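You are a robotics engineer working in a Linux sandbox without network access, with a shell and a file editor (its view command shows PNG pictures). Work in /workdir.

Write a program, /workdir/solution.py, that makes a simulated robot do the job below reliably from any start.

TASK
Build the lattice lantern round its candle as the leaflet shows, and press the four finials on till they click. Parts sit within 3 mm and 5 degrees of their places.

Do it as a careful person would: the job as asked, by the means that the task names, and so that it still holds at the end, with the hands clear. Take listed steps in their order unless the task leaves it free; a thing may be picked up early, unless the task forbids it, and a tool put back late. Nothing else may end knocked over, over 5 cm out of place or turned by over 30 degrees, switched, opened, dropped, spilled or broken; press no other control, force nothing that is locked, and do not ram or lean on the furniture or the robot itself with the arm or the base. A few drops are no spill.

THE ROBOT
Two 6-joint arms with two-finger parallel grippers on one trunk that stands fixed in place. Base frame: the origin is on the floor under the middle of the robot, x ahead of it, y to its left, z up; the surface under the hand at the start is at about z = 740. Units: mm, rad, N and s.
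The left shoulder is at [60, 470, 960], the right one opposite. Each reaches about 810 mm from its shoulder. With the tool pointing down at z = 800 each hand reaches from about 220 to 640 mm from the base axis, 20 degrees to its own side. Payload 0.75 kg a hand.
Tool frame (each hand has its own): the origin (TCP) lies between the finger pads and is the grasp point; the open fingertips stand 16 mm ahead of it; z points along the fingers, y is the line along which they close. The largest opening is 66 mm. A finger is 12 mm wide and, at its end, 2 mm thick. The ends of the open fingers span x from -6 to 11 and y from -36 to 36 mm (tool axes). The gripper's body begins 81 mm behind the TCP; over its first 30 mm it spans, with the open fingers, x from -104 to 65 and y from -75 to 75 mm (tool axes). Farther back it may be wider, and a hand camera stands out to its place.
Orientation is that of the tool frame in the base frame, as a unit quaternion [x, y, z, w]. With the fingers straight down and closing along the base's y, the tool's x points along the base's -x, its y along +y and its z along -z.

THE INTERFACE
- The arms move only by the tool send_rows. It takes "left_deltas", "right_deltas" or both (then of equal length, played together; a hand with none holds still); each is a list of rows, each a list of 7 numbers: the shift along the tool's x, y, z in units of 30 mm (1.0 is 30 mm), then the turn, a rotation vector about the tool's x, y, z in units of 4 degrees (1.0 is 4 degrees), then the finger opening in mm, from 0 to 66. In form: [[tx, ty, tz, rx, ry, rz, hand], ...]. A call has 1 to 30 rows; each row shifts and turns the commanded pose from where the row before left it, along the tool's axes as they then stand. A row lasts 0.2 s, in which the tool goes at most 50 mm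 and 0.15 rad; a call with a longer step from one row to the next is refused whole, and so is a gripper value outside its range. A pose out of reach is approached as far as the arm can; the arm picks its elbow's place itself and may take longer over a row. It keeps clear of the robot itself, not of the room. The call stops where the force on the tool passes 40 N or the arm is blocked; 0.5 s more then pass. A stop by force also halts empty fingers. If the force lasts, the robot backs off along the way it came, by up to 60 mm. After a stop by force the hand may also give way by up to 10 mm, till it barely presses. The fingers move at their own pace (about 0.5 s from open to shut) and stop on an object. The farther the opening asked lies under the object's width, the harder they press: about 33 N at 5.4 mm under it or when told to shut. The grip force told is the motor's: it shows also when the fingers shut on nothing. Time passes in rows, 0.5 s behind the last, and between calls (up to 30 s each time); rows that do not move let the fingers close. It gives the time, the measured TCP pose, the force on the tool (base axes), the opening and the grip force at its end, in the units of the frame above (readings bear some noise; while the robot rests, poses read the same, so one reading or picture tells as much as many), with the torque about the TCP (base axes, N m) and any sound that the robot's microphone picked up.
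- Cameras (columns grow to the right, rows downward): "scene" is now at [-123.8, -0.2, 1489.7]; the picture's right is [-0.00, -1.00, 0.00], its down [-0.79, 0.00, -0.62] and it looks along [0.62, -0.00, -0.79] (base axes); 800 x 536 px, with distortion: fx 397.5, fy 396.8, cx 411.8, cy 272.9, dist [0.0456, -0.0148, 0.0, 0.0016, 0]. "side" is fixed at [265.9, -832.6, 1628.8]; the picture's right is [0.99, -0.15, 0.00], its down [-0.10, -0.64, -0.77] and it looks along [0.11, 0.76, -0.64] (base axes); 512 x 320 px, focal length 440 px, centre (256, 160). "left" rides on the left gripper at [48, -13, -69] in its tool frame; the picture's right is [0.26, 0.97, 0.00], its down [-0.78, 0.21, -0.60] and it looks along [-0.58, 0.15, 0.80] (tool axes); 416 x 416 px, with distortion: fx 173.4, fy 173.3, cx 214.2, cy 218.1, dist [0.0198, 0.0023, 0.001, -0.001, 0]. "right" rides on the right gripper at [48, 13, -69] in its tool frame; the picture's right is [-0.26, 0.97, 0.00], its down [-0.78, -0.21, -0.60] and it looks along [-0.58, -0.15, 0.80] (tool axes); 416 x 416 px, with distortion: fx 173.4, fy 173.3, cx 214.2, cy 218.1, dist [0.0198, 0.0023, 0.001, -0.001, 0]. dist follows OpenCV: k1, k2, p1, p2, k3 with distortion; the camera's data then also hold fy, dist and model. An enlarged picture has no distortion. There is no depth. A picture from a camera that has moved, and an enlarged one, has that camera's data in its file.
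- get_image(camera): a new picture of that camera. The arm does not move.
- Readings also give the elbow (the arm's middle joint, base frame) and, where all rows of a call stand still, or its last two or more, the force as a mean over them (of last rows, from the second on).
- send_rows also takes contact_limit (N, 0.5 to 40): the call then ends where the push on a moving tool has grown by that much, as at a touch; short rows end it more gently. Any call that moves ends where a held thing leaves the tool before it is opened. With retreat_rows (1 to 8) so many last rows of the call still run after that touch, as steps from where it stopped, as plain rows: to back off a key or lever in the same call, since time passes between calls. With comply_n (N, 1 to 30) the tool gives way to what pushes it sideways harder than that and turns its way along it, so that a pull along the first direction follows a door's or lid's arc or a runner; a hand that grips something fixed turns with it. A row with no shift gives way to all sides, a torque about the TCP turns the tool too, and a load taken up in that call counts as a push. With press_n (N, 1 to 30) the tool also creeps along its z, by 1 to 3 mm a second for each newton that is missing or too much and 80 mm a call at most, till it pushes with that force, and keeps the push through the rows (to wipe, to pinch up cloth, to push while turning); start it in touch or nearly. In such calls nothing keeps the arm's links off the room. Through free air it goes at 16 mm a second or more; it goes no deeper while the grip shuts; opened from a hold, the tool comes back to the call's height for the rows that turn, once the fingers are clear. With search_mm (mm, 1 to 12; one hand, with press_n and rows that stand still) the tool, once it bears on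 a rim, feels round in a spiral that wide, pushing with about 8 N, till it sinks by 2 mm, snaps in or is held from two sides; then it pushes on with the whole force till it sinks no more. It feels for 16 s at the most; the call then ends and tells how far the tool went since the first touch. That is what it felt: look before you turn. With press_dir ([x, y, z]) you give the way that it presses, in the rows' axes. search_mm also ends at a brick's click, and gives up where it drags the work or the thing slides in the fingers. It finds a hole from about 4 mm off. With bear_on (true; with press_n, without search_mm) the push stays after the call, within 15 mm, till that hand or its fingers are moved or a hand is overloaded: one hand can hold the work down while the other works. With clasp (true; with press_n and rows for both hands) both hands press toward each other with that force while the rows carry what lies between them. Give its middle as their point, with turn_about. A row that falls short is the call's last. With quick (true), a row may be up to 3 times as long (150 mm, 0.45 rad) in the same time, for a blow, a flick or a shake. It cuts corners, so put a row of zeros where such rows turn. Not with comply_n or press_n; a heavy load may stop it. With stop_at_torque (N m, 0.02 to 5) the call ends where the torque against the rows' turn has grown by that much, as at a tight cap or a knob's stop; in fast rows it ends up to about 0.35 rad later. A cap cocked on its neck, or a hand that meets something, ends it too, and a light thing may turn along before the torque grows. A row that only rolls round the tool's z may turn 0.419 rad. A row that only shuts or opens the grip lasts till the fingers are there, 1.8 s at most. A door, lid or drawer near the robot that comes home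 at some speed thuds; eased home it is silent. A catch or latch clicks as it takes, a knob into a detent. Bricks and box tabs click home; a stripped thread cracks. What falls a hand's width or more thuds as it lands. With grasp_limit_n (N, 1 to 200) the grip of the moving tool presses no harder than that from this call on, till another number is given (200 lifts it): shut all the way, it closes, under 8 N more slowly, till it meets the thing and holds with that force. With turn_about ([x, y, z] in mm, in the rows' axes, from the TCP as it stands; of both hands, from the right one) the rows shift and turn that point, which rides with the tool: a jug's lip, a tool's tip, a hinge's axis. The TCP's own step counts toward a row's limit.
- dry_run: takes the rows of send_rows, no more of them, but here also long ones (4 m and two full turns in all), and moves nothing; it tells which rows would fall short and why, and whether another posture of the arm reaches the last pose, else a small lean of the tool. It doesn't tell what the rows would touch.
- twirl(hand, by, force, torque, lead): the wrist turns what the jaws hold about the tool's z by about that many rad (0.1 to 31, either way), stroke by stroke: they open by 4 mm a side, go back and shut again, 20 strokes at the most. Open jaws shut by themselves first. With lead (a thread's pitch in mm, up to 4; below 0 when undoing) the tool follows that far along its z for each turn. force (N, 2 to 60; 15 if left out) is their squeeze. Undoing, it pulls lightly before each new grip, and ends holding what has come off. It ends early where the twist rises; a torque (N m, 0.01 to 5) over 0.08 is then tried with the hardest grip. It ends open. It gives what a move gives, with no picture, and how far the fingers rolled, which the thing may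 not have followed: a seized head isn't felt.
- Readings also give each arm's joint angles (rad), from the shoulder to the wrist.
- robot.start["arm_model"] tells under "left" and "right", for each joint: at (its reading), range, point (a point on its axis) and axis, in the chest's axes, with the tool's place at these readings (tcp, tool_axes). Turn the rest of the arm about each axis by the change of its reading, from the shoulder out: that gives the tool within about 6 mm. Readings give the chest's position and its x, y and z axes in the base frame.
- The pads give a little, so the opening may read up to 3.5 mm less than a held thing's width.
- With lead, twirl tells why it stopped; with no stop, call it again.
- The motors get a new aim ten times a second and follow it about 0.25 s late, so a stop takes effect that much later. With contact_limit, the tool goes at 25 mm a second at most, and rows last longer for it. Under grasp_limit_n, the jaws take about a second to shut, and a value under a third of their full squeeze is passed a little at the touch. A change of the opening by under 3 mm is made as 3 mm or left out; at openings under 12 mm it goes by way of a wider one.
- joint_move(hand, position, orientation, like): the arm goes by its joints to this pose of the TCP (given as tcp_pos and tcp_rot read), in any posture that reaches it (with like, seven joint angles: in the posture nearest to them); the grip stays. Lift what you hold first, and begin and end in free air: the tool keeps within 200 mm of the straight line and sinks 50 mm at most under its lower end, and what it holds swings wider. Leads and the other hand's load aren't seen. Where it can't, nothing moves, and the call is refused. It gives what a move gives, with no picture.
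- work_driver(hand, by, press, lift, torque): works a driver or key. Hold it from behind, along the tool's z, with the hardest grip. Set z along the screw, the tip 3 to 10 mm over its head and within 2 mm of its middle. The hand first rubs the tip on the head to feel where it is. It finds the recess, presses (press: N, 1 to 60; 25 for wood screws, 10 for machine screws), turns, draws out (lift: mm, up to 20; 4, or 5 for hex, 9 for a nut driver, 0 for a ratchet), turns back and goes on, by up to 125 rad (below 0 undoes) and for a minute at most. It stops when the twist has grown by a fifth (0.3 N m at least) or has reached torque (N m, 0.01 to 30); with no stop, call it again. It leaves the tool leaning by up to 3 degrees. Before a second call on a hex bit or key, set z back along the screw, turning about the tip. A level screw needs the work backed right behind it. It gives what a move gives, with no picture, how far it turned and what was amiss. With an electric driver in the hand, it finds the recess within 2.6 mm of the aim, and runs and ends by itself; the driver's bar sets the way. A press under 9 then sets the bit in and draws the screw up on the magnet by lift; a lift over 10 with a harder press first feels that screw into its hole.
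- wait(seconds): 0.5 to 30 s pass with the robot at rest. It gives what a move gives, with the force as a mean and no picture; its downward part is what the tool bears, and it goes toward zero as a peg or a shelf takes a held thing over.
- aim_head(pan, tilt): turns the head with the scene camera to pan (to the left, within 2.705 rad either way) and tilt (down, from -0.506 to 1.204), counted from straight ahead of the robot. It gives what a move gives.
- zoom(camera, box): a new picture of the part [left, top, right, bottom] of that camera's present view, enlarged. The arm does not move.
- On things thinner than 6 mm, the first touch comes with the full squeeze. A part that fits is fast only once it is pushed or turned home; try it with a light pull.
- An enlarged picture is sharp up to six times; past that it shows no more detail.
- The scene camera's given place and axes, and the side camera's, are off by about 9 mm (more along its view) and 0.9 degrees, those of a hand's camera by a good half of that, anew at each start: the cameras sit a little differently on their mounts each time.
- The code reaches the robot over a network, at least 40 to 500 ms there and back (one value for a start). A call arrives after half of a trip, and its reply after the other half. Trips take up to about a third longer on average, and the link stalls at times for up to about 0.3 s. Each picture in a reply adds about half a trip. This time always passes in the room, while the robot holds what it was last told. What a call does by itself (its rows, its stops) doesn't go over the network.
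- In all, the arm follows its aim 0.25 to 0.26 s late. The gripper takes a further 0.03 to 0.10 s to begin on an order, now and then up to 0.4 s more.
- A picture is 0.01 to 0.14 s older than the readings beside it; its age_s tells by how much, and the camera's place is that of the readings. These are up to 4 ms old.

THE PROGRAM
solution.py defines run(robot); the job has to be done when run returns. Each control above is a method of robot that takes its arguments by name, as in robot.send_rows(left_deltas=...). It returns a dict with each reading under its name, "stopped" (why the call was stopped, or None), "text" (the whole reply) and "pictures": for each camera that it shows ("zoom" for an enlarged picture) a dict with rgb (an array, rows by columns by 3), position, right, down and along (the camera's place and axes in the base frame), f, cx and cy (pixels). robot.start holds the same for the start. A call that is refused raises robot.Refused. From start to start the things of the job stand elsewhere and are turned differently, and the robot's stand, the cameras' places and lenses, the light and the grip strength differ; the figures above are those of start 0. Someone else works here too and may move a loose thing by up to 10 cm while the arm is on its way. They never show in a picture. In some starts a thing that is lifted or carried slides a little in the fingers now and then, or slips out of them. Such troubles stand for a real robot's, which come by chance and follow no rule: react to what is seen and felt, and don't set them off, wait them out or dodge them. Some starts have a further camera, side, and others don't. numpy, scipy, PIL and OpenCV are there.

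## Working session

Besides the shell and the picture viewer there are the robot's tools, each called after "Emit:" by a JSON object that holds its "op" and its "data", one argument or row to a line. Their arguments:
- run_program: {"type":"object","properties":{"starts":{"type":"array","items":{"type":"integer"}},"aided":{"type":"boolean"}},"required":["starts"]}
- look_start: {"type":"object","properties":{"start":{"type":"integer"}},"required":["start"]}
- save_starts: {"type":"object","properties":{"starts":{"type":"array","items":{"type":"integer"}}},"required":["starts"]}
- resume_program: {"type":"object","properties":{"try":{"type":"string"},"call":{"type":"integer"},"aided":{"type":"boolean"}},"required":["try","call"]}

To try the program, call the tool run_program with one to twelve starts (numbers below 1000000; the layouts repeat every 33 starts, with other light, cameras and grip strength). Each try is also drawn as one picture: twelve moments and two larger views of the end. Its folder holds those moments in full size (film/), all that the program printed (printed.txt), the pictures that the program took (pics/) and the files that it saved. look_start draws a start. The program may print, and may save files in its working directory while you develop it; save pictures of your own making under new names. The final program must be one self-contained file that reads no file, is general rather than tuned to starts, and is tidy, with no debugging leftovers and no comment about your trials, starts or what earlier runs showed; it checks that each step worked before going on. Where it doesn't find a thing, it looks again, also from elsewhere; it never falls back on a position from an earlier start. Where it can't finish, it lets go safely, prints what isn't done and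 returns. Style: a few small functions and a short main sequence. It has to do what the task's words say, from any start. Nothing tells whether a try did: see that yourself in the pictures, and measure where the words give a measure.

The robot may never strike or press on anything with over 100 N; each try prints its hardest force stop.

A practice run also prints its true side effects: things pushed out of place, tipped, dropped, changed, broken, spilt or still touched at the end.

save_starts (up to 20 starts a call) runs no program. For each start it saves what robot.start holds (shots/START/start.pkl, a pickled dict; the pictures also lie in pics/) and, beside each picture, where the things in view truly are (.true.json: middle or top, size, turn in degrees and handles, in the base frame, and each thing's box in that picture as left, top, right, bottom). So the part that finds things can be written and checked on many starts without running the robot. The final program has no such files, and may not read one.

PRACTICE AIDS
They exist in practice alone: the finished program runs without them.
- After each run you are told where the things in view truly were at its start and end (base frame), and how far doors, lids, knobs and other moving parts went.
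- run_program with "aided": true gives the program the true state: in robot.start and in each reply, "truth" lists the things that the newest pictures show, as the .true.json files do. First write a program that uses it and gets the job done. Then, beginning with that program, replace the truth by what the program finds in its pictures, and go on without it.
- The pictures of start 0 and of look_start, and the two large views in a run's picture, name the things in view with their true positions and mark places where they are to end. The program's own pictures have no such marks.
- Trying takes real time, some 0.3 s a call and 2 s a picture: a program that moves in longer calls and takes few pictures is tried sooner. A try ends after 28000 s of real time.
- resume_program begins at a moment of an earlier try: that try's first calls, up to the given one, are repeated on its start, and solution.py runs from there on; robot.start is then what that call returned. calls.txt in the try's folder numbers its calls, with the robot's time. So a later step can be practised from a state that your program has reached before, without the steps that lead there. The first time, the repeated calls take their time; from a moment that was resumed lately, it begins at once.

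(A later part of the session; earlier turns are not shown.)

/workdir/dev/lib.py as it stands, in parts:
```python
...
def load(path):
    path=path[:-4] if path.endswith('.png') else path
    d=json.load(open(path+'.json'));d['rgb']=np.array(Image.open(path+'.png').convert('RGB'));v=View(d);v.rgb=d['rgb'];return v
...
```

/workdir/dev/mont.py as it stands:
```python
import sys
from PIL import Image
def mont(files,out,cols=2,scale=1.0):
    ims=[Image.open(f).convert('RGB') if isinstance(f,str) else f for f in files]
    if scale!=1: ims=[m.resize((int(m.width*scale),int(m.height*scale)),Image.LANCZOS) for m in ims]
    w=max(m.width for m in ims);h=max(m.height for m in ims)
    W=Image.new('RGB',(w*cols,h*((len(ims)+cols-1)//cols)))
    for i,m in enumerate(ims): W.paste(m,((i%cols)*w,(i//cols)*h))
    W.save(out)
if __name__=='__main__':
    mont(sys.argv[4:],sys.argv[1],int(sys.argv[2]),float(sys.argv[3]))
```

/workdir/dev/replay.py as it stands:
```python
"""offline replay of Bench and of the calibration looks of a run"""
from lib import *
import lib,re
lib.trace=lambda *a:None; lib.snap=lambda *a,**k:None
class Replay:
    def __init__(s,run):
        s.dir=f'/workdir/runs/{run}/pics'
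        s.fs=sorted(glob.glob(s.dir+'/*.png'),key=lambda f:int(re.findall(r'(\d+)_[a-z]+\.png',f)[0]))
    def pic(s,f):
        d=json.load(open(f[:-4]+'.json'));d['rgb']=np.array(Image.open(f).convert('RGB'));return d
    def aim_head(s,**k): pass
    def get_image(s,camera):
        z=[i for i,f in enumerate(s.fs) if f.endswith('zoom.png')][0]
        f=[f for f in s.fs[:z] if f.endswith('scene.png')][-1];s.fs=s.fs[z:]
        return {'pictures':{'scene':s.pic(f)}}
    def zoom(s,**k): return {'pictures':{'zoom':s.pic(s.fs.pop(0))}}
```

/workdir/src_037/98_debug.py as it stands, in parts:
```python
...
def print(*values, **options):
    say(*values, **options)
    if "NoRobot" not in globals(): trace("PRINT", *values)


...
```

```bash
cd /workdir; P=runs/037_start255/pics; python dev/mont.py pics/a.png 4 0.6 $P/{1167,1168,1169,1170,1185,1186,1187,1188}_zoom.png; cat dev/z7.py; cat dev/lib.py
```

```text
from replay import *
from multiprocessing import Pool
class R3(Replay):
    def get_image(s,camera):
        r=Replay.get_image(s,camera);w=r['pictures']['scene'];s.z=[]
        for f in s.fs:
            j=json.load(open(f[:-4]+'.json'))
            if j['position'][2]<1400: break
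            k=j['f']/w['f'];s.z.append((np.array([w['cx']-j['cx']/k,w['cy']-j['cy']/k,w['cx']+(800-j['cx'])/k,w['cy']+(536-j['cy'])/k]),f))
        return r
    def zoom(s,camera,box):
        def cost(e): return abs(e[0]-box).sum()+20*np.maximum((e[0]-box)*[1,1,-1,-1]-15,0).sum()
        return {'pictures':{'zoom':s.pic(min(s.z,key=cost)[1])}}
def one(run):
    cv2.setNumThreads(1);b=Bench(R3(run),0,.9)
    fs=sorted(glob.glob(f'../runs/{run}/ck*.pkl'),key=lambda f:int(re.findall(r'ck(\d+)',f)[0]));old,_=ck(fs[0][8:])
    out=[]
    for t in b.all('loose'):
        d=min([(*apart(t.pose,o.pose),) for o in old.all(t.shape)],default=(99,0))
        if d[0]>3: out.append(f'NEW {t.shape.name} {t.pose[:3,3]} {np.arctan2(t.pose[1,2],t.pose[0,2])/DEG:.0f}')
    m=np.zeros(GRID.shape[:2],np.uint8);m[np.int32((b.cells[:,0]-220)/3+.5),np.int32((b.cells[:,1]+540)/3+.5)]=255
    return f"{run} loose {len(b.all('loose'))}/{len(old.all('loose'))} leaflet {apart(b.leaflet,old.leaflet)[0]:.1f} {out}",m[::-1,::-1]
if __name__=='__main__':
    runs=[os.path.basename(d) for d in sorted(glob.glob('/workdir/runs/036_*'))]
    with Pool(2) as p: R=p.map(one,runs)
    for l,m in R: print(l)
    Image.fromarray(np.vstack([np.hstack([m for _,m in R[k:k+4]]) for k in (0,4,8)])).save('../pics/a.png')
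"""dev loader: from lib import *"""
import glob,json,pickle,os,sys,time
from PIL import Image
_src=''.join(open(f).read() for f in sorted(glob.glob('/workdir/src/[0-9]*.py')))
exec(compile(_src,'src','exec'),globals())
np.set_printoptions(precision=2,suppress=True,linewidth=160)
from mont import mont
def load(path):
    path=path[:-4] if path.endswith('.png') else path
    d=json.load(open(path+'.json'));d['rgb']=np.array(Image.open(path+'.png').convert('RGB'));v=View(d);v.rgb=d['rgb'];return v
def draw(view,placed,scale=1,color=(0,255,0),cover=()):
    im=getattr(view,'rgb',None)
    if im is None: im=np.uint8(view.image)
    im=cv2.resize(im,None,fx=scale,fy=scale,interpolation=cv2.INTER_CUBIC)
    for i,(sh,O) in enumerate(placed):
        P,D=view.edges(sh,O,placed[:i]+placed[i+1:]+list(cover))
        for u in (view.project(P)+.5)*scale-.5: cv2.circle(im,(int(round(u[0]*8)),int(round(u[1]*8))),7,color,-1,cv2.LINE_AA,3)
    return Image.fromarray(im)
def truth(s):
    return json.load(open(f'/workdir/shots/{s%33}/pics/000_scene.true.json'))['things']
def fit_dims(maker,params,items,sigma=(5,5,5,2,2,2),iters=6,prior=2.0,verbose=True):
    """items: list of [views, pose, cover]; every item has its own pose."""
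    names=list(params);x=np.array([params[k] for k in names],float);x0=x.copy()
    sg=spread(*sigma);M0=[it[1] for it in items];tw=np.zeros((len(items),6))
    for width in [3,2]+[1.3]*(iters-2):
        sh=maker(**dict(zip(names,x)));alt=[maker(**dict(zip(names,x+1e-4*e))) for e in np.eye(len(x))]
        n=len(x)+6*len(items);H=np.zeros((n,n));g=np.zeros(n);H[:len(x),:len(x)]=np.eye(len(x))/prior**2;g[:len(x)]=(x0-x)/prior**2;rr=[]
        for k,it in enumerate(items):
            M=it[1];sl=np.r_[np.arange(len(x)),len(x)+6*k+np.arange(6)]
            H[sl[-6:],sl[-6:]]+=sg**-2.;g[sl[-6:]]-=tw[k]/sg**2
            for v in it[0]:
                eye=apply(inv(M),v.pose[:3,3]);P0,_=sh.outline(eye);P,D=v.edges(sh,M,it[2] if len(it)>2 else ())
                if not len(P): continue
                idx=np.linalg.norm(apply(M,P0)[None]-P[:,None],axis=2).argmin(1)
                S,G=v.across(P,D,8);r,w=nearest_edges(S,width);cols=[]
                for a in alt:
                    P1=a.outline(eye)[0]
                    cols.append((((P1-P0)[idx]@M[:3,:3].T)*G).sum(1)*1e4 if len(P1)==len(P0) else np.zeros(len(P)))
                J=np.c_[np.array(cols).T,G,np.cross(P-M[:3,3],G)]
                H[np.ix_(sl,sl)]+=J.T@(J*w[:,None]);g[sl]+=J.T@(w*r);rr.append((np.sum(w*r*r),np.sum(w),len(w)))
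        d=np.linalg.solve(H,g);x=x+d[:len(x)];tw+=d[len(x):].reshape(-1,6)
        for k,it in enumerate(items): it[1]=pose(M0[k][:3,3]+tw[k,:3],Rotation.from_rotvec(tw[k,3:]).as_matrix()@M0[k][:3,:3])
    sd=np.sqrt(np.diag(np.linalg.inv(H)));a=np.sum(rr,0)
    if verbose: print(' '.join(f'{k}={v:.2f}({s:.2f})' for k,v,s in zip(names,x,sd)),'rms',np.sqrt(a[0]/a[1]).round(2),'q',(a[1]/a[2]).round(2))
    return dict(zip(names,x))
exec(open('/workdir/dev/ck.py').read(),globals())
class NoRobot: pass
def ck(path): return restore(NoRobot(),'/workdir/runs/'+path)
```

View /workdir/pics/a.png

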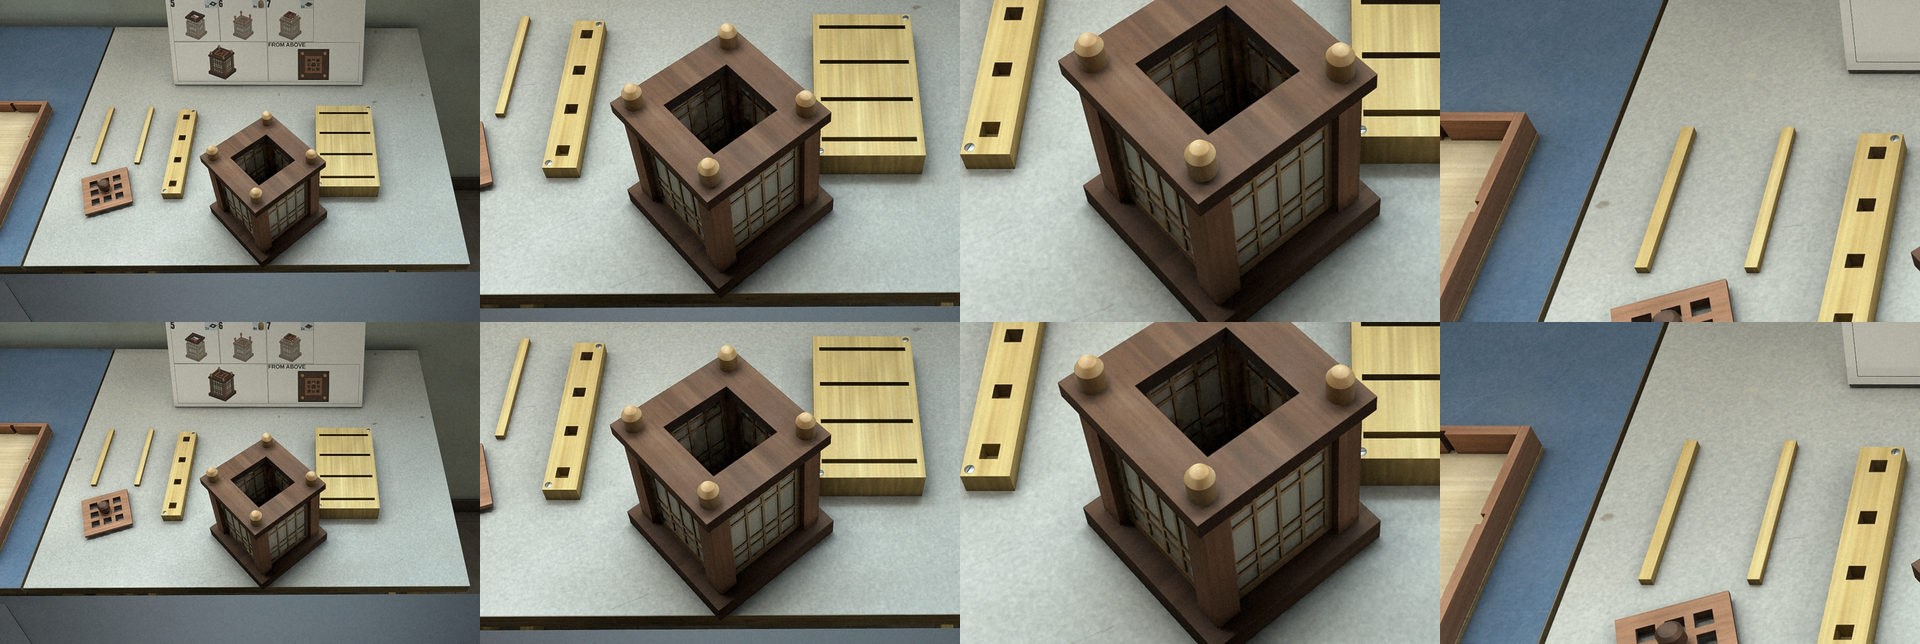

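```bash
cd /workdir; python - <<'E'
import glob,json,re
fs=sorted(glob.glob('runs/037_start255/pics/*_zoom.json'),key=lambda f:int(re.findall(r'(\d+)_zoom',f)[0]))
for f in fs:
    n=int(f.split('/')[-1][:-10])
    if not 640<n<1010: continue
    j=json.load(open(f)); 
    print(n,'S' if j['position'][2]>1400 else [round(x) for x in j['position']],round(j['f']),end=' | ')
E
```

```text
641 [333, 162, 1012] 247 | 644 [391, 2, 1089] 215 | 645 [334, 162, 985] 179 | 649 [390, 1, 1090] 215 | 650 [334, 162, 969] 179 | 659 S 809 | 660 S 1413 | 661 S 1937 | 664 [464, -234, 885] 676 | 669 S 809 | 670 S 1413 | 671 S 2044 | 672 S 2044 | 676 [656, -272, 879] 675 | 683 [382, -210, 868] 293 | 684 [382, -210, 868] 1031 | 692 S 809 | 693 S 1413 | 694 S 2024 | 698 [267, -199, 881] 669 | 713 [410, 98, 1102] 380 | 714 [400, -35, 952] 234 | 715 [410, 98, 1102] 1032 | 716 [401, -35, 952] 695 | 724 [410, 98, 1103] 382 | 725 [402, -35, 918] 215 | 733 S 809 | 734 S 1402 | 735 S 2024 | 738 [381, 38, 1065] 748 | 742 [384, 35, 1020] 682 | 752 S 809 | 753 S 1402 | 754 S 2024 | 755 S 2024 | 758 [466, -233, 886] 682 | 770 [410, 100, 1104] 382 | 771 [403, -32, 933] 213 | 772 [410, 100, 1104] 1046 | 773 [403, -32, 933] 689 | 776 [410, 100, 1104] 382 | 777 [406, -30, 925] 208 | 778 [410, 100, 1104] 1032 | 779 [405, -29, 923] 689 | 782 [410, 100, 1103] 382 | 783 [405, -29, 924] 209 | 784 [410, 100, 1103] 1032 | 785 [405, -29, 924] 682 | 788 [410, 100, 1103] 380 | 789 [406, -29, 925] 206 | 790 [410, 101, 1103] 1048 | 791 [406, -29, 925] 689 | 794 [410, 101, 1104] 380 | 795 [406, -29, 927] 205 | 796 [410, 101, 1104] 1043 | 797 [406, -29, 927] 689 | 800 [410, 101, 1104] 380 | 801 [406, -29, 928] 204 | 802 [410, 101, 1104] 1048 | 803 [406, -29, 928] 689 | 806 [410, 101, 1104] 380 | 807 [406, -30, 929] 207 |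 808 [410, 101, 1104] 1048 | 809 [406, -30, 929] 689 | 812 [410, 101, 1104] 380 | 813 [406, -30, 929] 208 | 814 [410, 101, 1104] 1048 | 815 [406, -30, 929] 689 | 818 [410, 101, 1104] 380 | 819 [405, -31, 929] 212 | 820 [410, 101, 1104] 1043 | 821 [405, -31, 929] 689 | 824 [410, 101, 1104] 380 | 825 [405, -30, 929] 212 | 826 [410, 101, 1104] 1034 | 827 [405, -30, 929] 695 | 830 [410, 101, 1104] 380 | 831 [405, -30, 929] 209 | 832 [410, 101, 1104] 1048 | 833 [405, -30, 929] 689 | 836 [410, 101, 1104] 380 | 837 [406, -30, 929] 209 | 838 [410, 101, 1104] 1043 | 839 [406, -30, 929] 689 | 842 [410, 101, 1104] 380 | 843 [407, -29, 929] 205 | 844 [410, 101, 1104] 1048 | 845 [407, -29, 929] 689 | 848 [410, 101, 1104] 380 | 849 [406, -30, 929] 207 | 850 [410, 101, 1104] 1048 | 851 [406, -30, 929] 695 | 854 [410, 101, 1104] 380 | 855 [406, -30, 929] 210 | 856 [410, 101, 1104] 1043 | 857 [406, -30, 929] 695 | 860 [410, 101, 1104] 380 | 861 [406, -30, 929] 207 | 862 [410, 101, 1104] 1034 | 863 [406, -30, 929] 695 | 870 [456, -232, 860] 246 | 871 [456, -232, 860] 1046 | 878 S 809 | 879 S 1413 | 880 S 2042 | 884 [320, -201, 873] 664 | 895 [450, 104, 1142] 493 | 896 [323, 45, 962] 259 | 897 [451, 104, 1142] 1048 | 898 [323, 45, 962] 695 | 901 [451, 104, 1142] 496 | 902 [324, 47, 949] 245 | 903 [451, 104, 1142] 1048 | 904 [324, 47, 949] 695 | 908 [451, 104, 1142] 496 | 909 [324, 47, 949] 249 | 910 [451, 104, 1142] 1046 | 911 [323, 47, 949] 695 | 914 [451, 103, 1141] 496 | 915 [324, 46, 947] 242 | 916 [451, 103, 1141] 1048 | 917 [324, 46, 947] 695 | 920 [451, 103, 1141] 496 | 921 [324, 46, 947] 241 | 922 [452, 103, 1141] 1048 | 923 [324, 46, 947] 695 | 926 [452, 103, 1141] 496 | 927 [325, 47, 947] 239 | 928 [452, 103, 1141] 1046 | 929 [325, 47, 947] 695 | 932 [452, 103, 1141] 496 | 933 [325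, 48, 947] 238 | 934 [452, 103, 1141] 1048 | 935 [325, 48, 947] 695 | 938 [452, 103, 1141] 496 | 939 [326, 49, 947] 235 | 940 [452, 103, 1141] 1032 | 941 [326, 49, 947] 695 | 944 [452, 104, 1141] 496 | 945 [326, 48, 947] 235 | 946 [452, 104, 1141] 1046 | 947 [326, 48, 947] 695 | 950 [452, 104, 1141] 496 | 951 [327, 49, 947] 231 | 952 [452, 104, 1141] 1032 | 953 [328, 49, 947] 695 | 956 [452, 104, 1141] 493 | 957 [327, 48, 947] 233 | 958 [452, 104, 1141] 1047 | 959 [327, 48, 947] 695 | 962 [452, 104, 1141] 493 | 963 [327, 49, 947] 230 | 964 [452, 104, 1141] 1032 | 965 [327, 49, 947] 695 | 968 [452, 104, 1141] 493 | 969 [328, 51, 948] 230 | 970 [452, 104, 1141] 1032 | 971 [328, 51, 948] 695 | 974 [452, 104, 1141] 493 | 975 [327, 49, 947] 235 | 976 [452, 104, 1141] 1047 | 977 [326, 49, 947] 695 | 980 [452, 104, 1140] 493 | 981 [327, 49, 945] 228 | 982 [452, 104, 1140] 1032 | 983 [327, 49, 945] 695 | 986 [452, 104, 1140] 493 | 987 [326, 49, 945] 233 | 988 [452, 104, 1140] 1045 | 989 [326, 49, 945] 702 | 995 [338, -230, 853] 261 | 996 [338, -230, 853] 1045 | 1005 S 809 | 1006 S 1413 | 1007 S 2022 | 
```

```bash
cd /workdir; P=runs/037_start255/pics; python dev/mont.py pics/a.png 6 0.42 $P/{664,676,684,698,715,724,735,738,742,754,755,758,770,772,773,782,862,863,895,897,898,988,989,1007}_zoom.png
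```

```text
(no output)
```

View /workdir/pics/a.png

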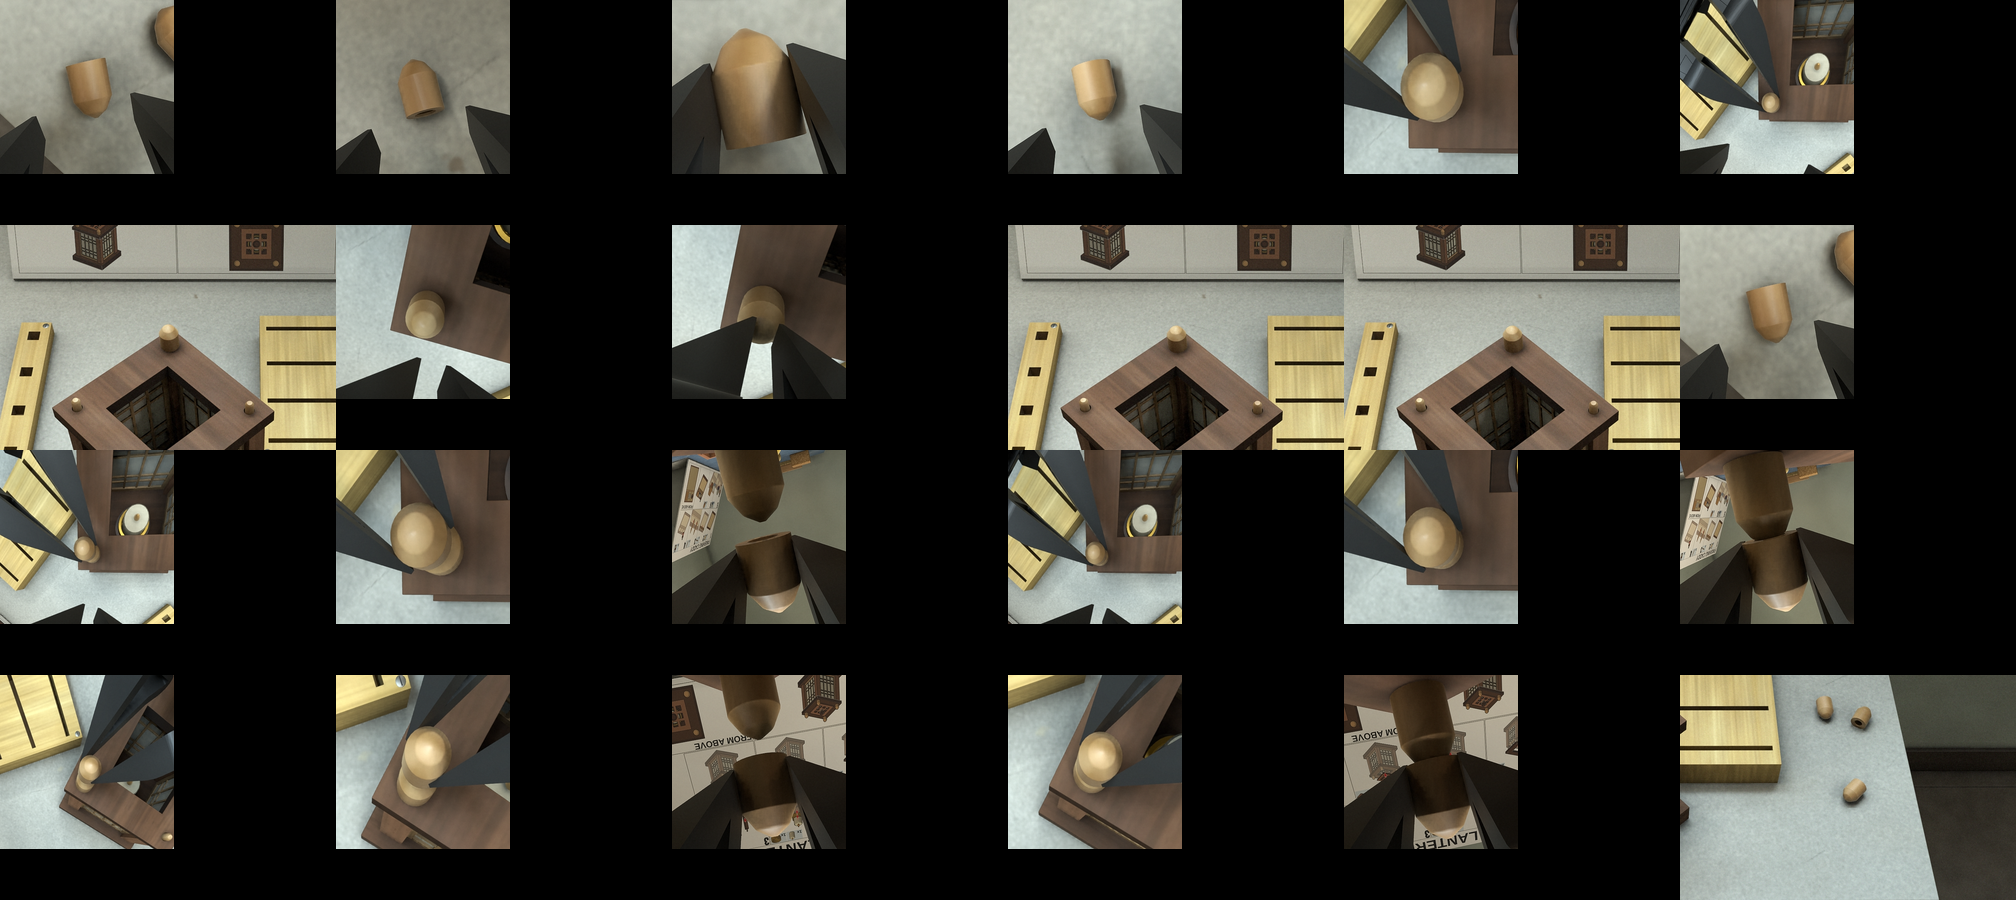

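```bash
cd /workdir; grep -n "clicked" src/*.py | grep -v "70_handle\|90_main"; python - <<'E'
import glob,json,re
fs=sorted(glob.glob('runs/037_start254/pics/*_zoom.json'),key=lambda f:int(re.findall(r'(\d+)_zoom',f)[0]))
last=None
for f in fs:
    n=int(f.split('/')[-1][:-10])
    if n<640: continue
    j=json.load(open(f)); 
    print(n,'S' if j['position'][2]>1400 else ','.join(str(round(x)) for x in j['position']),round(j['f']),end=' | ')
E
```

```text
src/45_bench.py:56:        self.clicked, self.presses = False, 0
src/50_arm.py:40:        self.play, self.clicked, self.other, self.load, self.mishaps = PLAY.copy(), False, None, None, []
src/50_arm.py:104:                self.clicked = sound != "pop"  # a finial pops as it comes loose again
648 425,55,968 360 | 649 274,-104,1082 329 | 650 425,55,968 410 | 651 274,-104,1082 301 | 658 425,55,968 361 | 659 274,-80,1065 312 | 661 425,55,968 361 | 662 274,-79,1076 321 | 663 425,55,968 353 | 664 274,-79,1077 301 | 667 425,56,968 361 | 668 281,-81,1067 299 | 676 425,56,968 361 | 677 281,-81,943 179 | 684 S 810 | 685 S 1726 | 686 S 2213 | 687 S 2339 | 688 S 2339 | 689 S 2327 | 690 S 2341 | 691 S 2339 | 692 S 2339 | 693 S 2337 | 694 S 2341 | 697 493,-243,969 306 | 712 102,4,964 321 | 713 249,-97,1085 318 | 714 102,4,964 273 | 715 249,-97,1085 300 | 720 103,4,965 319 | 721 270,-96,1064 308 | 729 103,4,966 319 | 730 270,-96,942 179 | 740 S 810 | 741 S 1726 | 742 S 2316 | 743 S 2337 | 744 S 2339 | 745 S 2339 | 746 S 2341 | 747 S 2339 | 748 S 2339 | 749 S 2337 | 750 S 2341 | 753 547,-270,946 263 | 768 219,50,972 319 | 769 354,-115,1063 310 | 770 219,50,972 350 | 771 354,-115,1063 266 | 781 219,51,973 321 | 782 376,-113,1047 284 | 784 220,51,973 319 | 785 376,-119,1050 287 | 786 220,51,973 391 | 787 376,-119,1050 273 | 791 220,51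,973 319 | 792 375,-119,1048 286 | 793 220,51,973 390 | 794 375,-119,1048 274 | 797 220,51,973 318 | 798 375,-118,1037 285 | 800 220,52,973 318 | 801 376,-124,1043 289 | 802 220,52,973 390 | 803 376,-124,1043 279 | 807 220,52,973 316 | 808 374,-123,1039 292 | 809 220,52,974 387 | 810 374,-123,1039 281 | 811 220,52,974 315 | 812 374,-123,1040 292 | 817 220,52,974 315 | 818 373,-126,1036 290 | 819 220,52,974 389 | 820 373,-126,1036 285 | 825 220,52,974 316 | 826 372,-126,1034 290 | 827 220,52,974 387 | 828 372,-126,1034 284 | 835 220,52,974 316 | 836 373,-127,1035 290 | 837 220,52,974 393 | 838 373,-127,1035 286 | 842 220,51,974 316 | 843 374,-130,1029 289 | 844 220,51,974 399 | 845 374,-130,1029 290 | 855 220,51,974 318 | 856 371,-129,1027 293 | 857 220,51,974 386 | 858 371,-129,1028 290 | 863 220,51,974 318 | 864 374,-128,1030 292 | 865 220,51,974 389 | 866 374,-128,1030 291 | 876 220,51,974 318 | 877 372,-127,1028 292 | 878 220,51,974 389 | 879 372,-127,1028 292 | 884 220,51,974 318 | 885 372,-128,1026 293 | 886 220,51,974 393 | 887 372,-128,1026 289 | 891 220,51,974 318 | 892 372,-129,1024 292 | 893 220,51,974 393 | 894 372,-129,1024 286 | 899 220,51,974 318 | 900 371,-128,1024 295 | 901 220,51,974 384 | 902 371,-128,1024 285 | 910 220,51,974 318 | 911 374,-130,1022 292 | 912 220,51,974 395 | 913 374,-130,1022 282 | 925 462,-35,879 348 | 926 544,-266,921 299 | 927 462,-35,879 314 | 928 544,-266,921 278 | 933 462,-35,880 349 | 934 542,-267,902 298 | 935 462,-35,880 327 | 936 542,-267,903 282 | 939 462,-36,881 348 | 940 542,-271,887 256 | 944 462,-35,881 350 | 945 543,-269,865 182 | 954 S 810 | 955 S 1726 | 956 S 2236 | 957 S 2334 | 958 S 2328 | 959 S 2339 | 960 S 2327 | 961 S 2339 | 962 S 2341 | 963 S 2339 | 964 S 2339 | 965 S 2339 | 966 S 2341 | 969 544,-269,944 263 |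 981 428,144,987 315 | 982 256,6,1066 329 | 983 428,144,987 408 | 984 256,6,1066 269 | 990 428,144,988 318 | 991 258,28,1045 280 | 999 428,144,988 316 | 1000 257,27,921 179 | 1009 S 810 | 1010 S 1726 | 1011 S 2231 | 1012 S 2337 | 1013 S 2339 | 1014 S 2339 | 1015 S 2341 | 1016 S 2339 | 1017 S 2339 | 1018 S 2327 | 1019 S 2341 | 
```

```bash
cd /workdir; P=runs/037_start254/pics; python dev/mont.py pics/a.png 5 0.9 $P/{768,769,781,782,784,797,798,817,818,842,843,910,911,925,926,939,940,944,945,969}_zoom.png
```

```text
(no output)
```

View /workdir/pics/a.png

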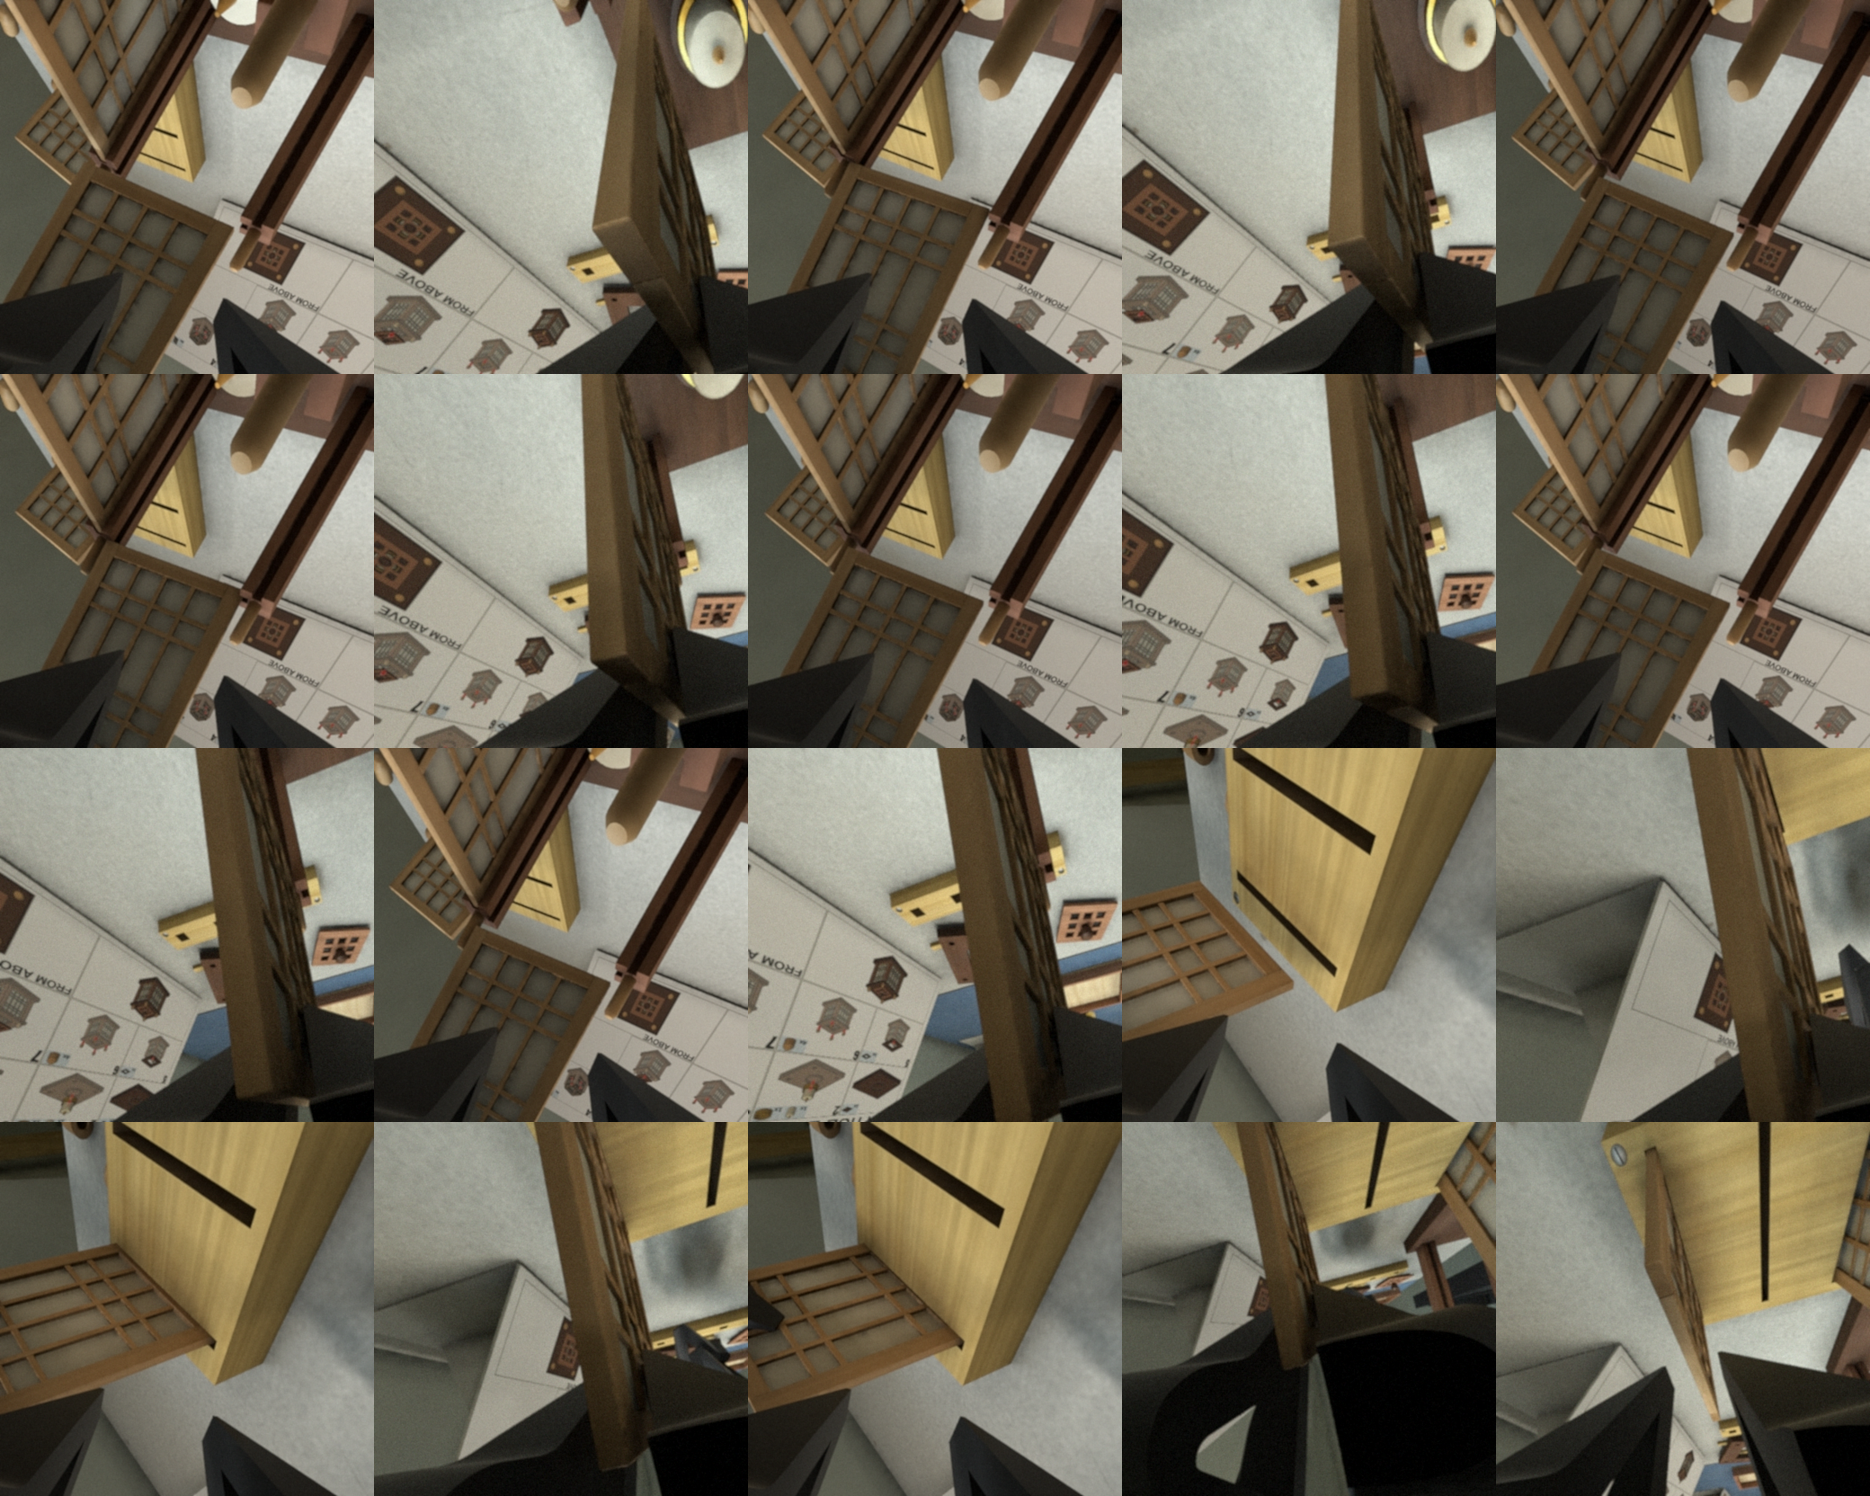

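```bash
cd /workdir; P=runs/037_start254/pics; python dev/mont.py pics/a.png 3 0.75 $P/{741,955,1010,740,954,1009}_zoom.png; grep -n "mishaps" -B12 -A12 src/65_plan.py; grep -n "def next_move" -A48 src/65_plan.py
```

```text
47-def grip_costs(arms, how, where, rise, *groups):
48-    """For each arm, twin and grip on a part at this pose: what it costs to get there, to back off and
49-    to rise from there, and then what each group of obstacles adds."""
50-    tools = where @ how.twins[:, None] @ how.grips
51-    tools = np.array([tools, tools @ shift(z=-15), tools @ shift(z=-STAND_OFF),
52-                      shift(z=min(rise, 20)) @ tools, shift(z=rise) @ tools])
53-    costs = np.zeros((1 + len(groups), len(arms), *tools.shape[1:3]))
54-    for k, arm in enumerate(arms):
55-        q = arm.joints_for(tools)
56-        spare = slack(q).min(0)
57-        able = (spare > 0) & (np.ptp(q, axis=0).max(-1) < 1.0)
58-        costs[0, k] = np.where(able, 12 * np.maximum(0.45 - spare, 0) ** 2 + how.costs / 2, np.inf)
59:        for tool in arm.mishaps:
60-            costs[0, k] += 2 * np.exp(-np.square((tools[0] - tool) * [3, 3, 3, 1 / 40]).sum((-2, -1)))
61-        for first in range(0, able.sum() if groups else 0, 300):
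62-            twins, grips = np.argwhere(able)[first:first + 300].T
63-            spheres = arm.spheres(q[:, twins, grips], how.width, how.opening)
64-            for cost, placed in zip(costs[1:, k], groups):
65-                gap = clearance(*spheres, placed).min(0)
66-                cost[twins, grips] = np.where(gap > 1, (np.maximum(9 - gap, 0) / 6) ** 2, np.inf)
67-    return costs
68-
69-
70-class Move:
71-    """The cheapest way to take a thing and to put it at a goal with one grip."""
116:def next_move(bench, arms, parts, seats, keep_free=()):
117-    """The first move of the cheapest order in which like parts get to their seats, directly or by way of
118-    a spare place. With something to keep free, it is the move to a spare place."""
119-    shape, places = parts[0].shape, [part.pose for part in parts] + seats
120-    how, starts, ends = HANDLING[shape], frozenset(range(len(parts))), frozenset(range(len(parts), len(places)))
121-    groups = [obstacles(bench, *parts)] + [[(shape, place)] for place in places]
122-    places += spare_places(bench, shape, keep_free)
123-
124-    @functools.lru_cache(None)
125-    def costs_at(k):
126-        return grip_costs(arms, how, places[k], how.rise if k in ends else LIFT, *groups)
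127-
128-    @functools.lru_cache(None)
129-    def among(k, others):
130-        taken = any(np.linalg.norm((places[k] - places[i])[:3, 3]) < 15 for i in others)
131-        return costs_at(k)[[0, 1] + [2 + i for i in others]].sum(0) + (np.inf if taken else 0)
132-
133-    @functools.lru_cache(None)
134-    def leg(i, j, others):
135-        return (among(i, others).min(1) + among(j, others).min(1)).min()
136-
137-    @functools.lru_cache(None)
138-    def cheapest(filled):
139-        orders = []
140-        for i, j in itertools.product(filled & starts, ends - filled):
141-            others = filled - {i}
142-            ways = [(np.inf if keep_free else leg(i, j, others), j)]
143-            if ways[0][0] > REGRASP + 1:
144-                ways += [(leg(i, k, others) + min(leg(k, j, others), 20 if keep_free else np.inf) + REGRASP, k)
145-                         for k in range(len(groups) - 1, len(places))]
146-            cost, first = min(ways)
147-            orders.append((min(cost, 50 + len(filled & starts)) + cheapest(others | {j})[0], i, first))
148-        return min(orders, default=(0,))
149-
150-    _, i, j = cheapest(starts)
151-    move = Move(arms, parts[i], how, places[j], among(i, starts - {i}), among(j, starts - {i}))
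152-    trace("plan", shape.name, _, i, j - len(parts), move.cost, move.arm.side, np.arccos(-move.grip[2, 2]) / DEG)
153-    if keep_free and j in ends:
154-        move.cost = np.inf
155-    if shape is FINIAL and (move.cost == np.inf or among(i, starts - {i}).min() > 4):
156-        options = [move, *awkward_moves(bench, arms, parts[i], places[len(groups) - 1:])]
157-        move = min(options, key=lambda option: option.cost)
158-        trace("awkward", move.cost, move.how.width)
159-    if move.cost == np.inf:
160-        raise Trouble(f"no hand can move the {shape.name}")
161-    return move
162-
163-
164-def pressing_move(bench, arms, finial):
```

View /workdir/pics/a.png

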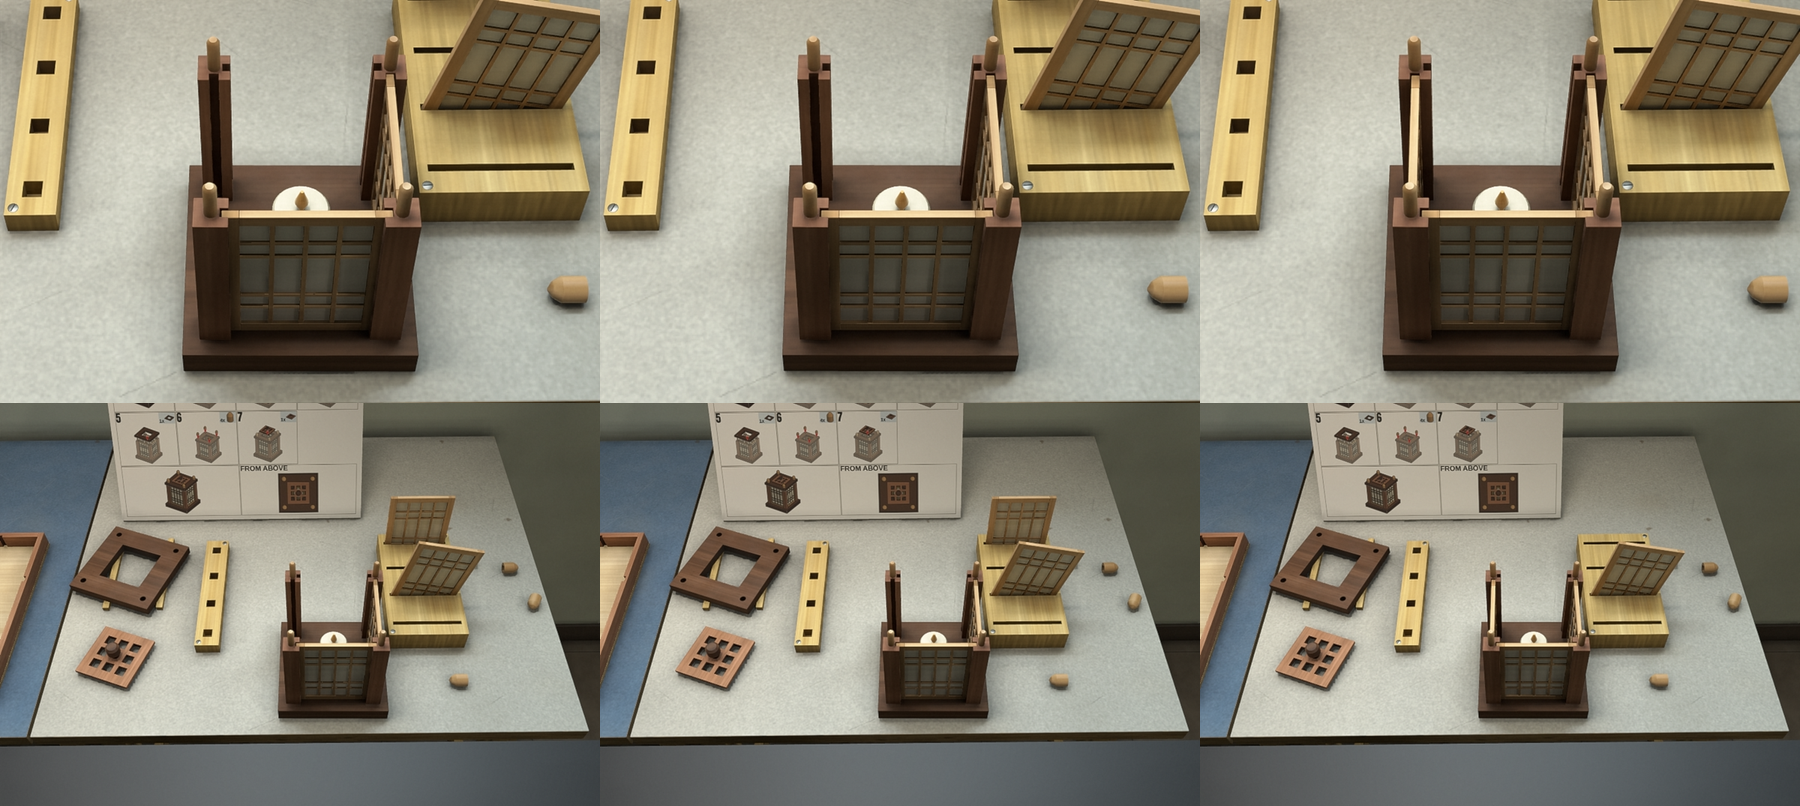

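```bash
cd /workdir; python - <<'E'
import glob,json,re,sys
from PIL import Image
fs=sorted(glob.glob('runs/037_start254/pics/*_zoom.json'),key=lambda f:int(re.findall(r'(\d+)_zoom',f)[0]))
o=[f for f in fs if json.load(open(f))['position'][2]>1400 and abs(json.load(open(f))['f']-810)<3]
print([f.split('/')[-1][:-10] for f in o])
ims=[Image.open(f[:-5]+'.png').crop((330,90,730,420)) for f in o[:15]]
W=Image.new('RGB',(2000,990))
for k,im in enumerate(ims): W.paste(im,(400*(k%5),330*(k//5)))
W.save('pics/a.png')
E
grep -n "def spare_places" -A28 src/65_plan.py; sed -n 1,46p src/65_plan.py
```

```text
['026', '104', '133', '164', '193', '220', '246', '281', '331', '382', '437', '519', '571', '624', '684', '740', '954', '1009']
81:def spare_places(bench, shape, keep_free):
82-    """Where a part can be put down: in its rack, or on the bare table near the robot."""
83-    if shape in RACKS:
84-        return bench.slots(shape)
85-    radius = np.linalg.norm(corners_of([(shape, np.eye(4))])[:, :2], axis=1).max()
86-    cells = GRID[::5, ::5].reshape(-1, 3) + [0, 0, TABLE + 8]
87-    inside = np.minimum(cells[:, :2] - bench.low, bench.high - cells[:, :2]).min(1) > max(0.7 * radius + 15, 50)
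88-    gaps = np.min([bench.room[::5, ::5].ravel()] + [other.distance(apply(inv(where), cells))
89-                                                    for other, where in [*bench.placed(), *keep_free]], 0)
90-    reach = np.hypot(cells[:, 0] - 60, abs(cells[:, 1]) - 470)
91-    merit = np.where(inside & (gaps > radius + min(15, 250 / radius)) & bench.shows(cells),
92-                     np.minimum(gaps - radius, 55) - abs(reach - 420) / 6, -np.inf)
93-    places = []
94-    while merit.max() > -np.inf and len(places) < 5:
95-        places.append(shift(*cells[merit.argmax(), :2]))
96-        merit[np.linalg.norm(cells - cells[merit.argmax()], axis=1) < 70] = -np.inf
97-    return [place @ rest for place in places for rest in PUT_DOWN[shape]]
98-
99-
100-def awkward_moves(bench, arms, finial, places):
101-    """Moves for a finial that the usual grips do not reach: the best of many skewed ones, by its sides or ends."""
102-    rng, count, placed = np.random.default_rng(0), 20000, obstacles(bench, finial)
103-    for quarter, width, middles, limits in ((0, 18, (6, 15), (15, 33, 45)), (1, 25, (12, 13), (55, 18, 12))):
104-        roll, yaw, pitch = (rng.uniform(-1, 1, (count, 3)) * limits).T * DEG
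105-        grips = (turn("z", roll) @ turn("x", yaw) @ turn("y", QUARTER + pitch) @ shift(z=quarter - 14)
106-                 @ SQUARE[quarter + 2 * rng.integers(2, size=count)])
107-        grips[:, 2, 3] += rng.uniform(*middles, count)
108-        how = Handling(ROUND[:1], grips, width, 6, 0, 90)
109-        costs = grip_costs(arms, how, finial.pose, LIFT, placed).sum(0) + quarter


# ---------------------------------------------------------------- choosing hand, grip and place

def pinches(spots, yaws, tilts, beyond=5.0):
    """Tool poses in a part's frame whose fingertips reach so far beyond a spot on it."""
    return np.array([yaw @ pose(spot) @ turn("y", np.pi - tilt * DEG) @ shift(z=beyond - 16)
                     for yaw in yaws for spot in spots for tilt in tilts])


class Handling:
    """How a part is held: the turns that leave it the same, its grips, its width between the fingers,
    their room to either side, and how deep it goes into its place."""

    def __init__(self, twins, grips, width, room, depth, best_tilt=10):
        self.twins, self.grips, self.width, self.opening, self.depth = twins, grips, width, width + 2 * room, depth
        self.rise = depth + (12 if depth > 100 else 20)
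        x, _, z = apply(grips, [(0, 0, 11)])[:, 0].T
        self.costs = ((np.arccos(-grips[:, 2, 2]) / DEG - best_tilt) / 45) ** 2 + (x / 35) ** 2 + (z - z.min()) / 14


HANDLING = {
    BASE: Handling(SQUARE, np.vstack([pinches([(0, 0, 22.7 + 5 * np.sin(tilt * DEG))], ROUND[:6], [tilt], 0)
                                      for tilt in range(0, 61, 10)]), 58, 4, 0),
    SOCKET: Handling(ROUND, pinches([(0, 0, 15)], ROUND[:1], range(0, 61, 10)), 48, 8, 6),
    CANDLE: Handling(ROUND, pinches([(0, 0, 30), (0, 0, 37)], ROUND[:1], range(0, 71, 10)), 37, 9, 19),
    POST: Handling(SQUARE[:1], pinches([(0, 0, 102), (0, 0, 112)], SQUARE, range(0, 61, 5)), 20, 7, 15),
    PANE: Handling(SQUARE[::2], pinches([(x, 0, z) for x in (-39, -19.5, 0, 19.5) for z in (108, 116, 124)],
                                        SQUARE[:1], range(0, 65, 4)), 5, 7, 130),
    CROWN: Handling(SQUARE, pinches([(x, y, 7) for x in (-15, 0, 15) for y in (-53, 53)], SQUARE[:1],
                                    range(0, 51, 10), 4.0), 34, 8, 25),
    GRILLE: Handling(SQUARE, pinches([(0, 0, 22)], ROUND[:6], range(0, 61, 10)), 20, 8, 6),
    FINIAL: Handling(ROUND, np.vstack([pinches([(0, 0, 10)], ROUND[:1], range(0, 141, 10), 3.0),
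                                       pinches([(0, 0, 10)], ROUND[:1], range(80, 141, 15), 3.0) @ SQUARE[2]]),
                     18, 7, 11, 50)}
# The fingertips astride a finial's round cap, and so far above it.
HOVER = 5.0
ASTRIDE = Handling(ROUND, np.array([shift(z=17.2 + HOVER) @ turn("x", lean * DEG) @ turn("y", np.pi + tilt * DEG)
                                    @ shift(-1, 0, -21.7) for lean in range(-24, 25, 4) for tilt in (-8, 0, 8)]),
                   8, 0, 0, 0)
ASTRIDE.costs += 30 * ASTRIDE.grips[:, 2, 0] ** 2 + 6 * ASTRIDE.grips[:, 2, 1] ** 2
STAND_OFF = 44.0
LIFT = 42.0
REGRASP = 2.0  # the cost of putting a part down and taking it anew
```

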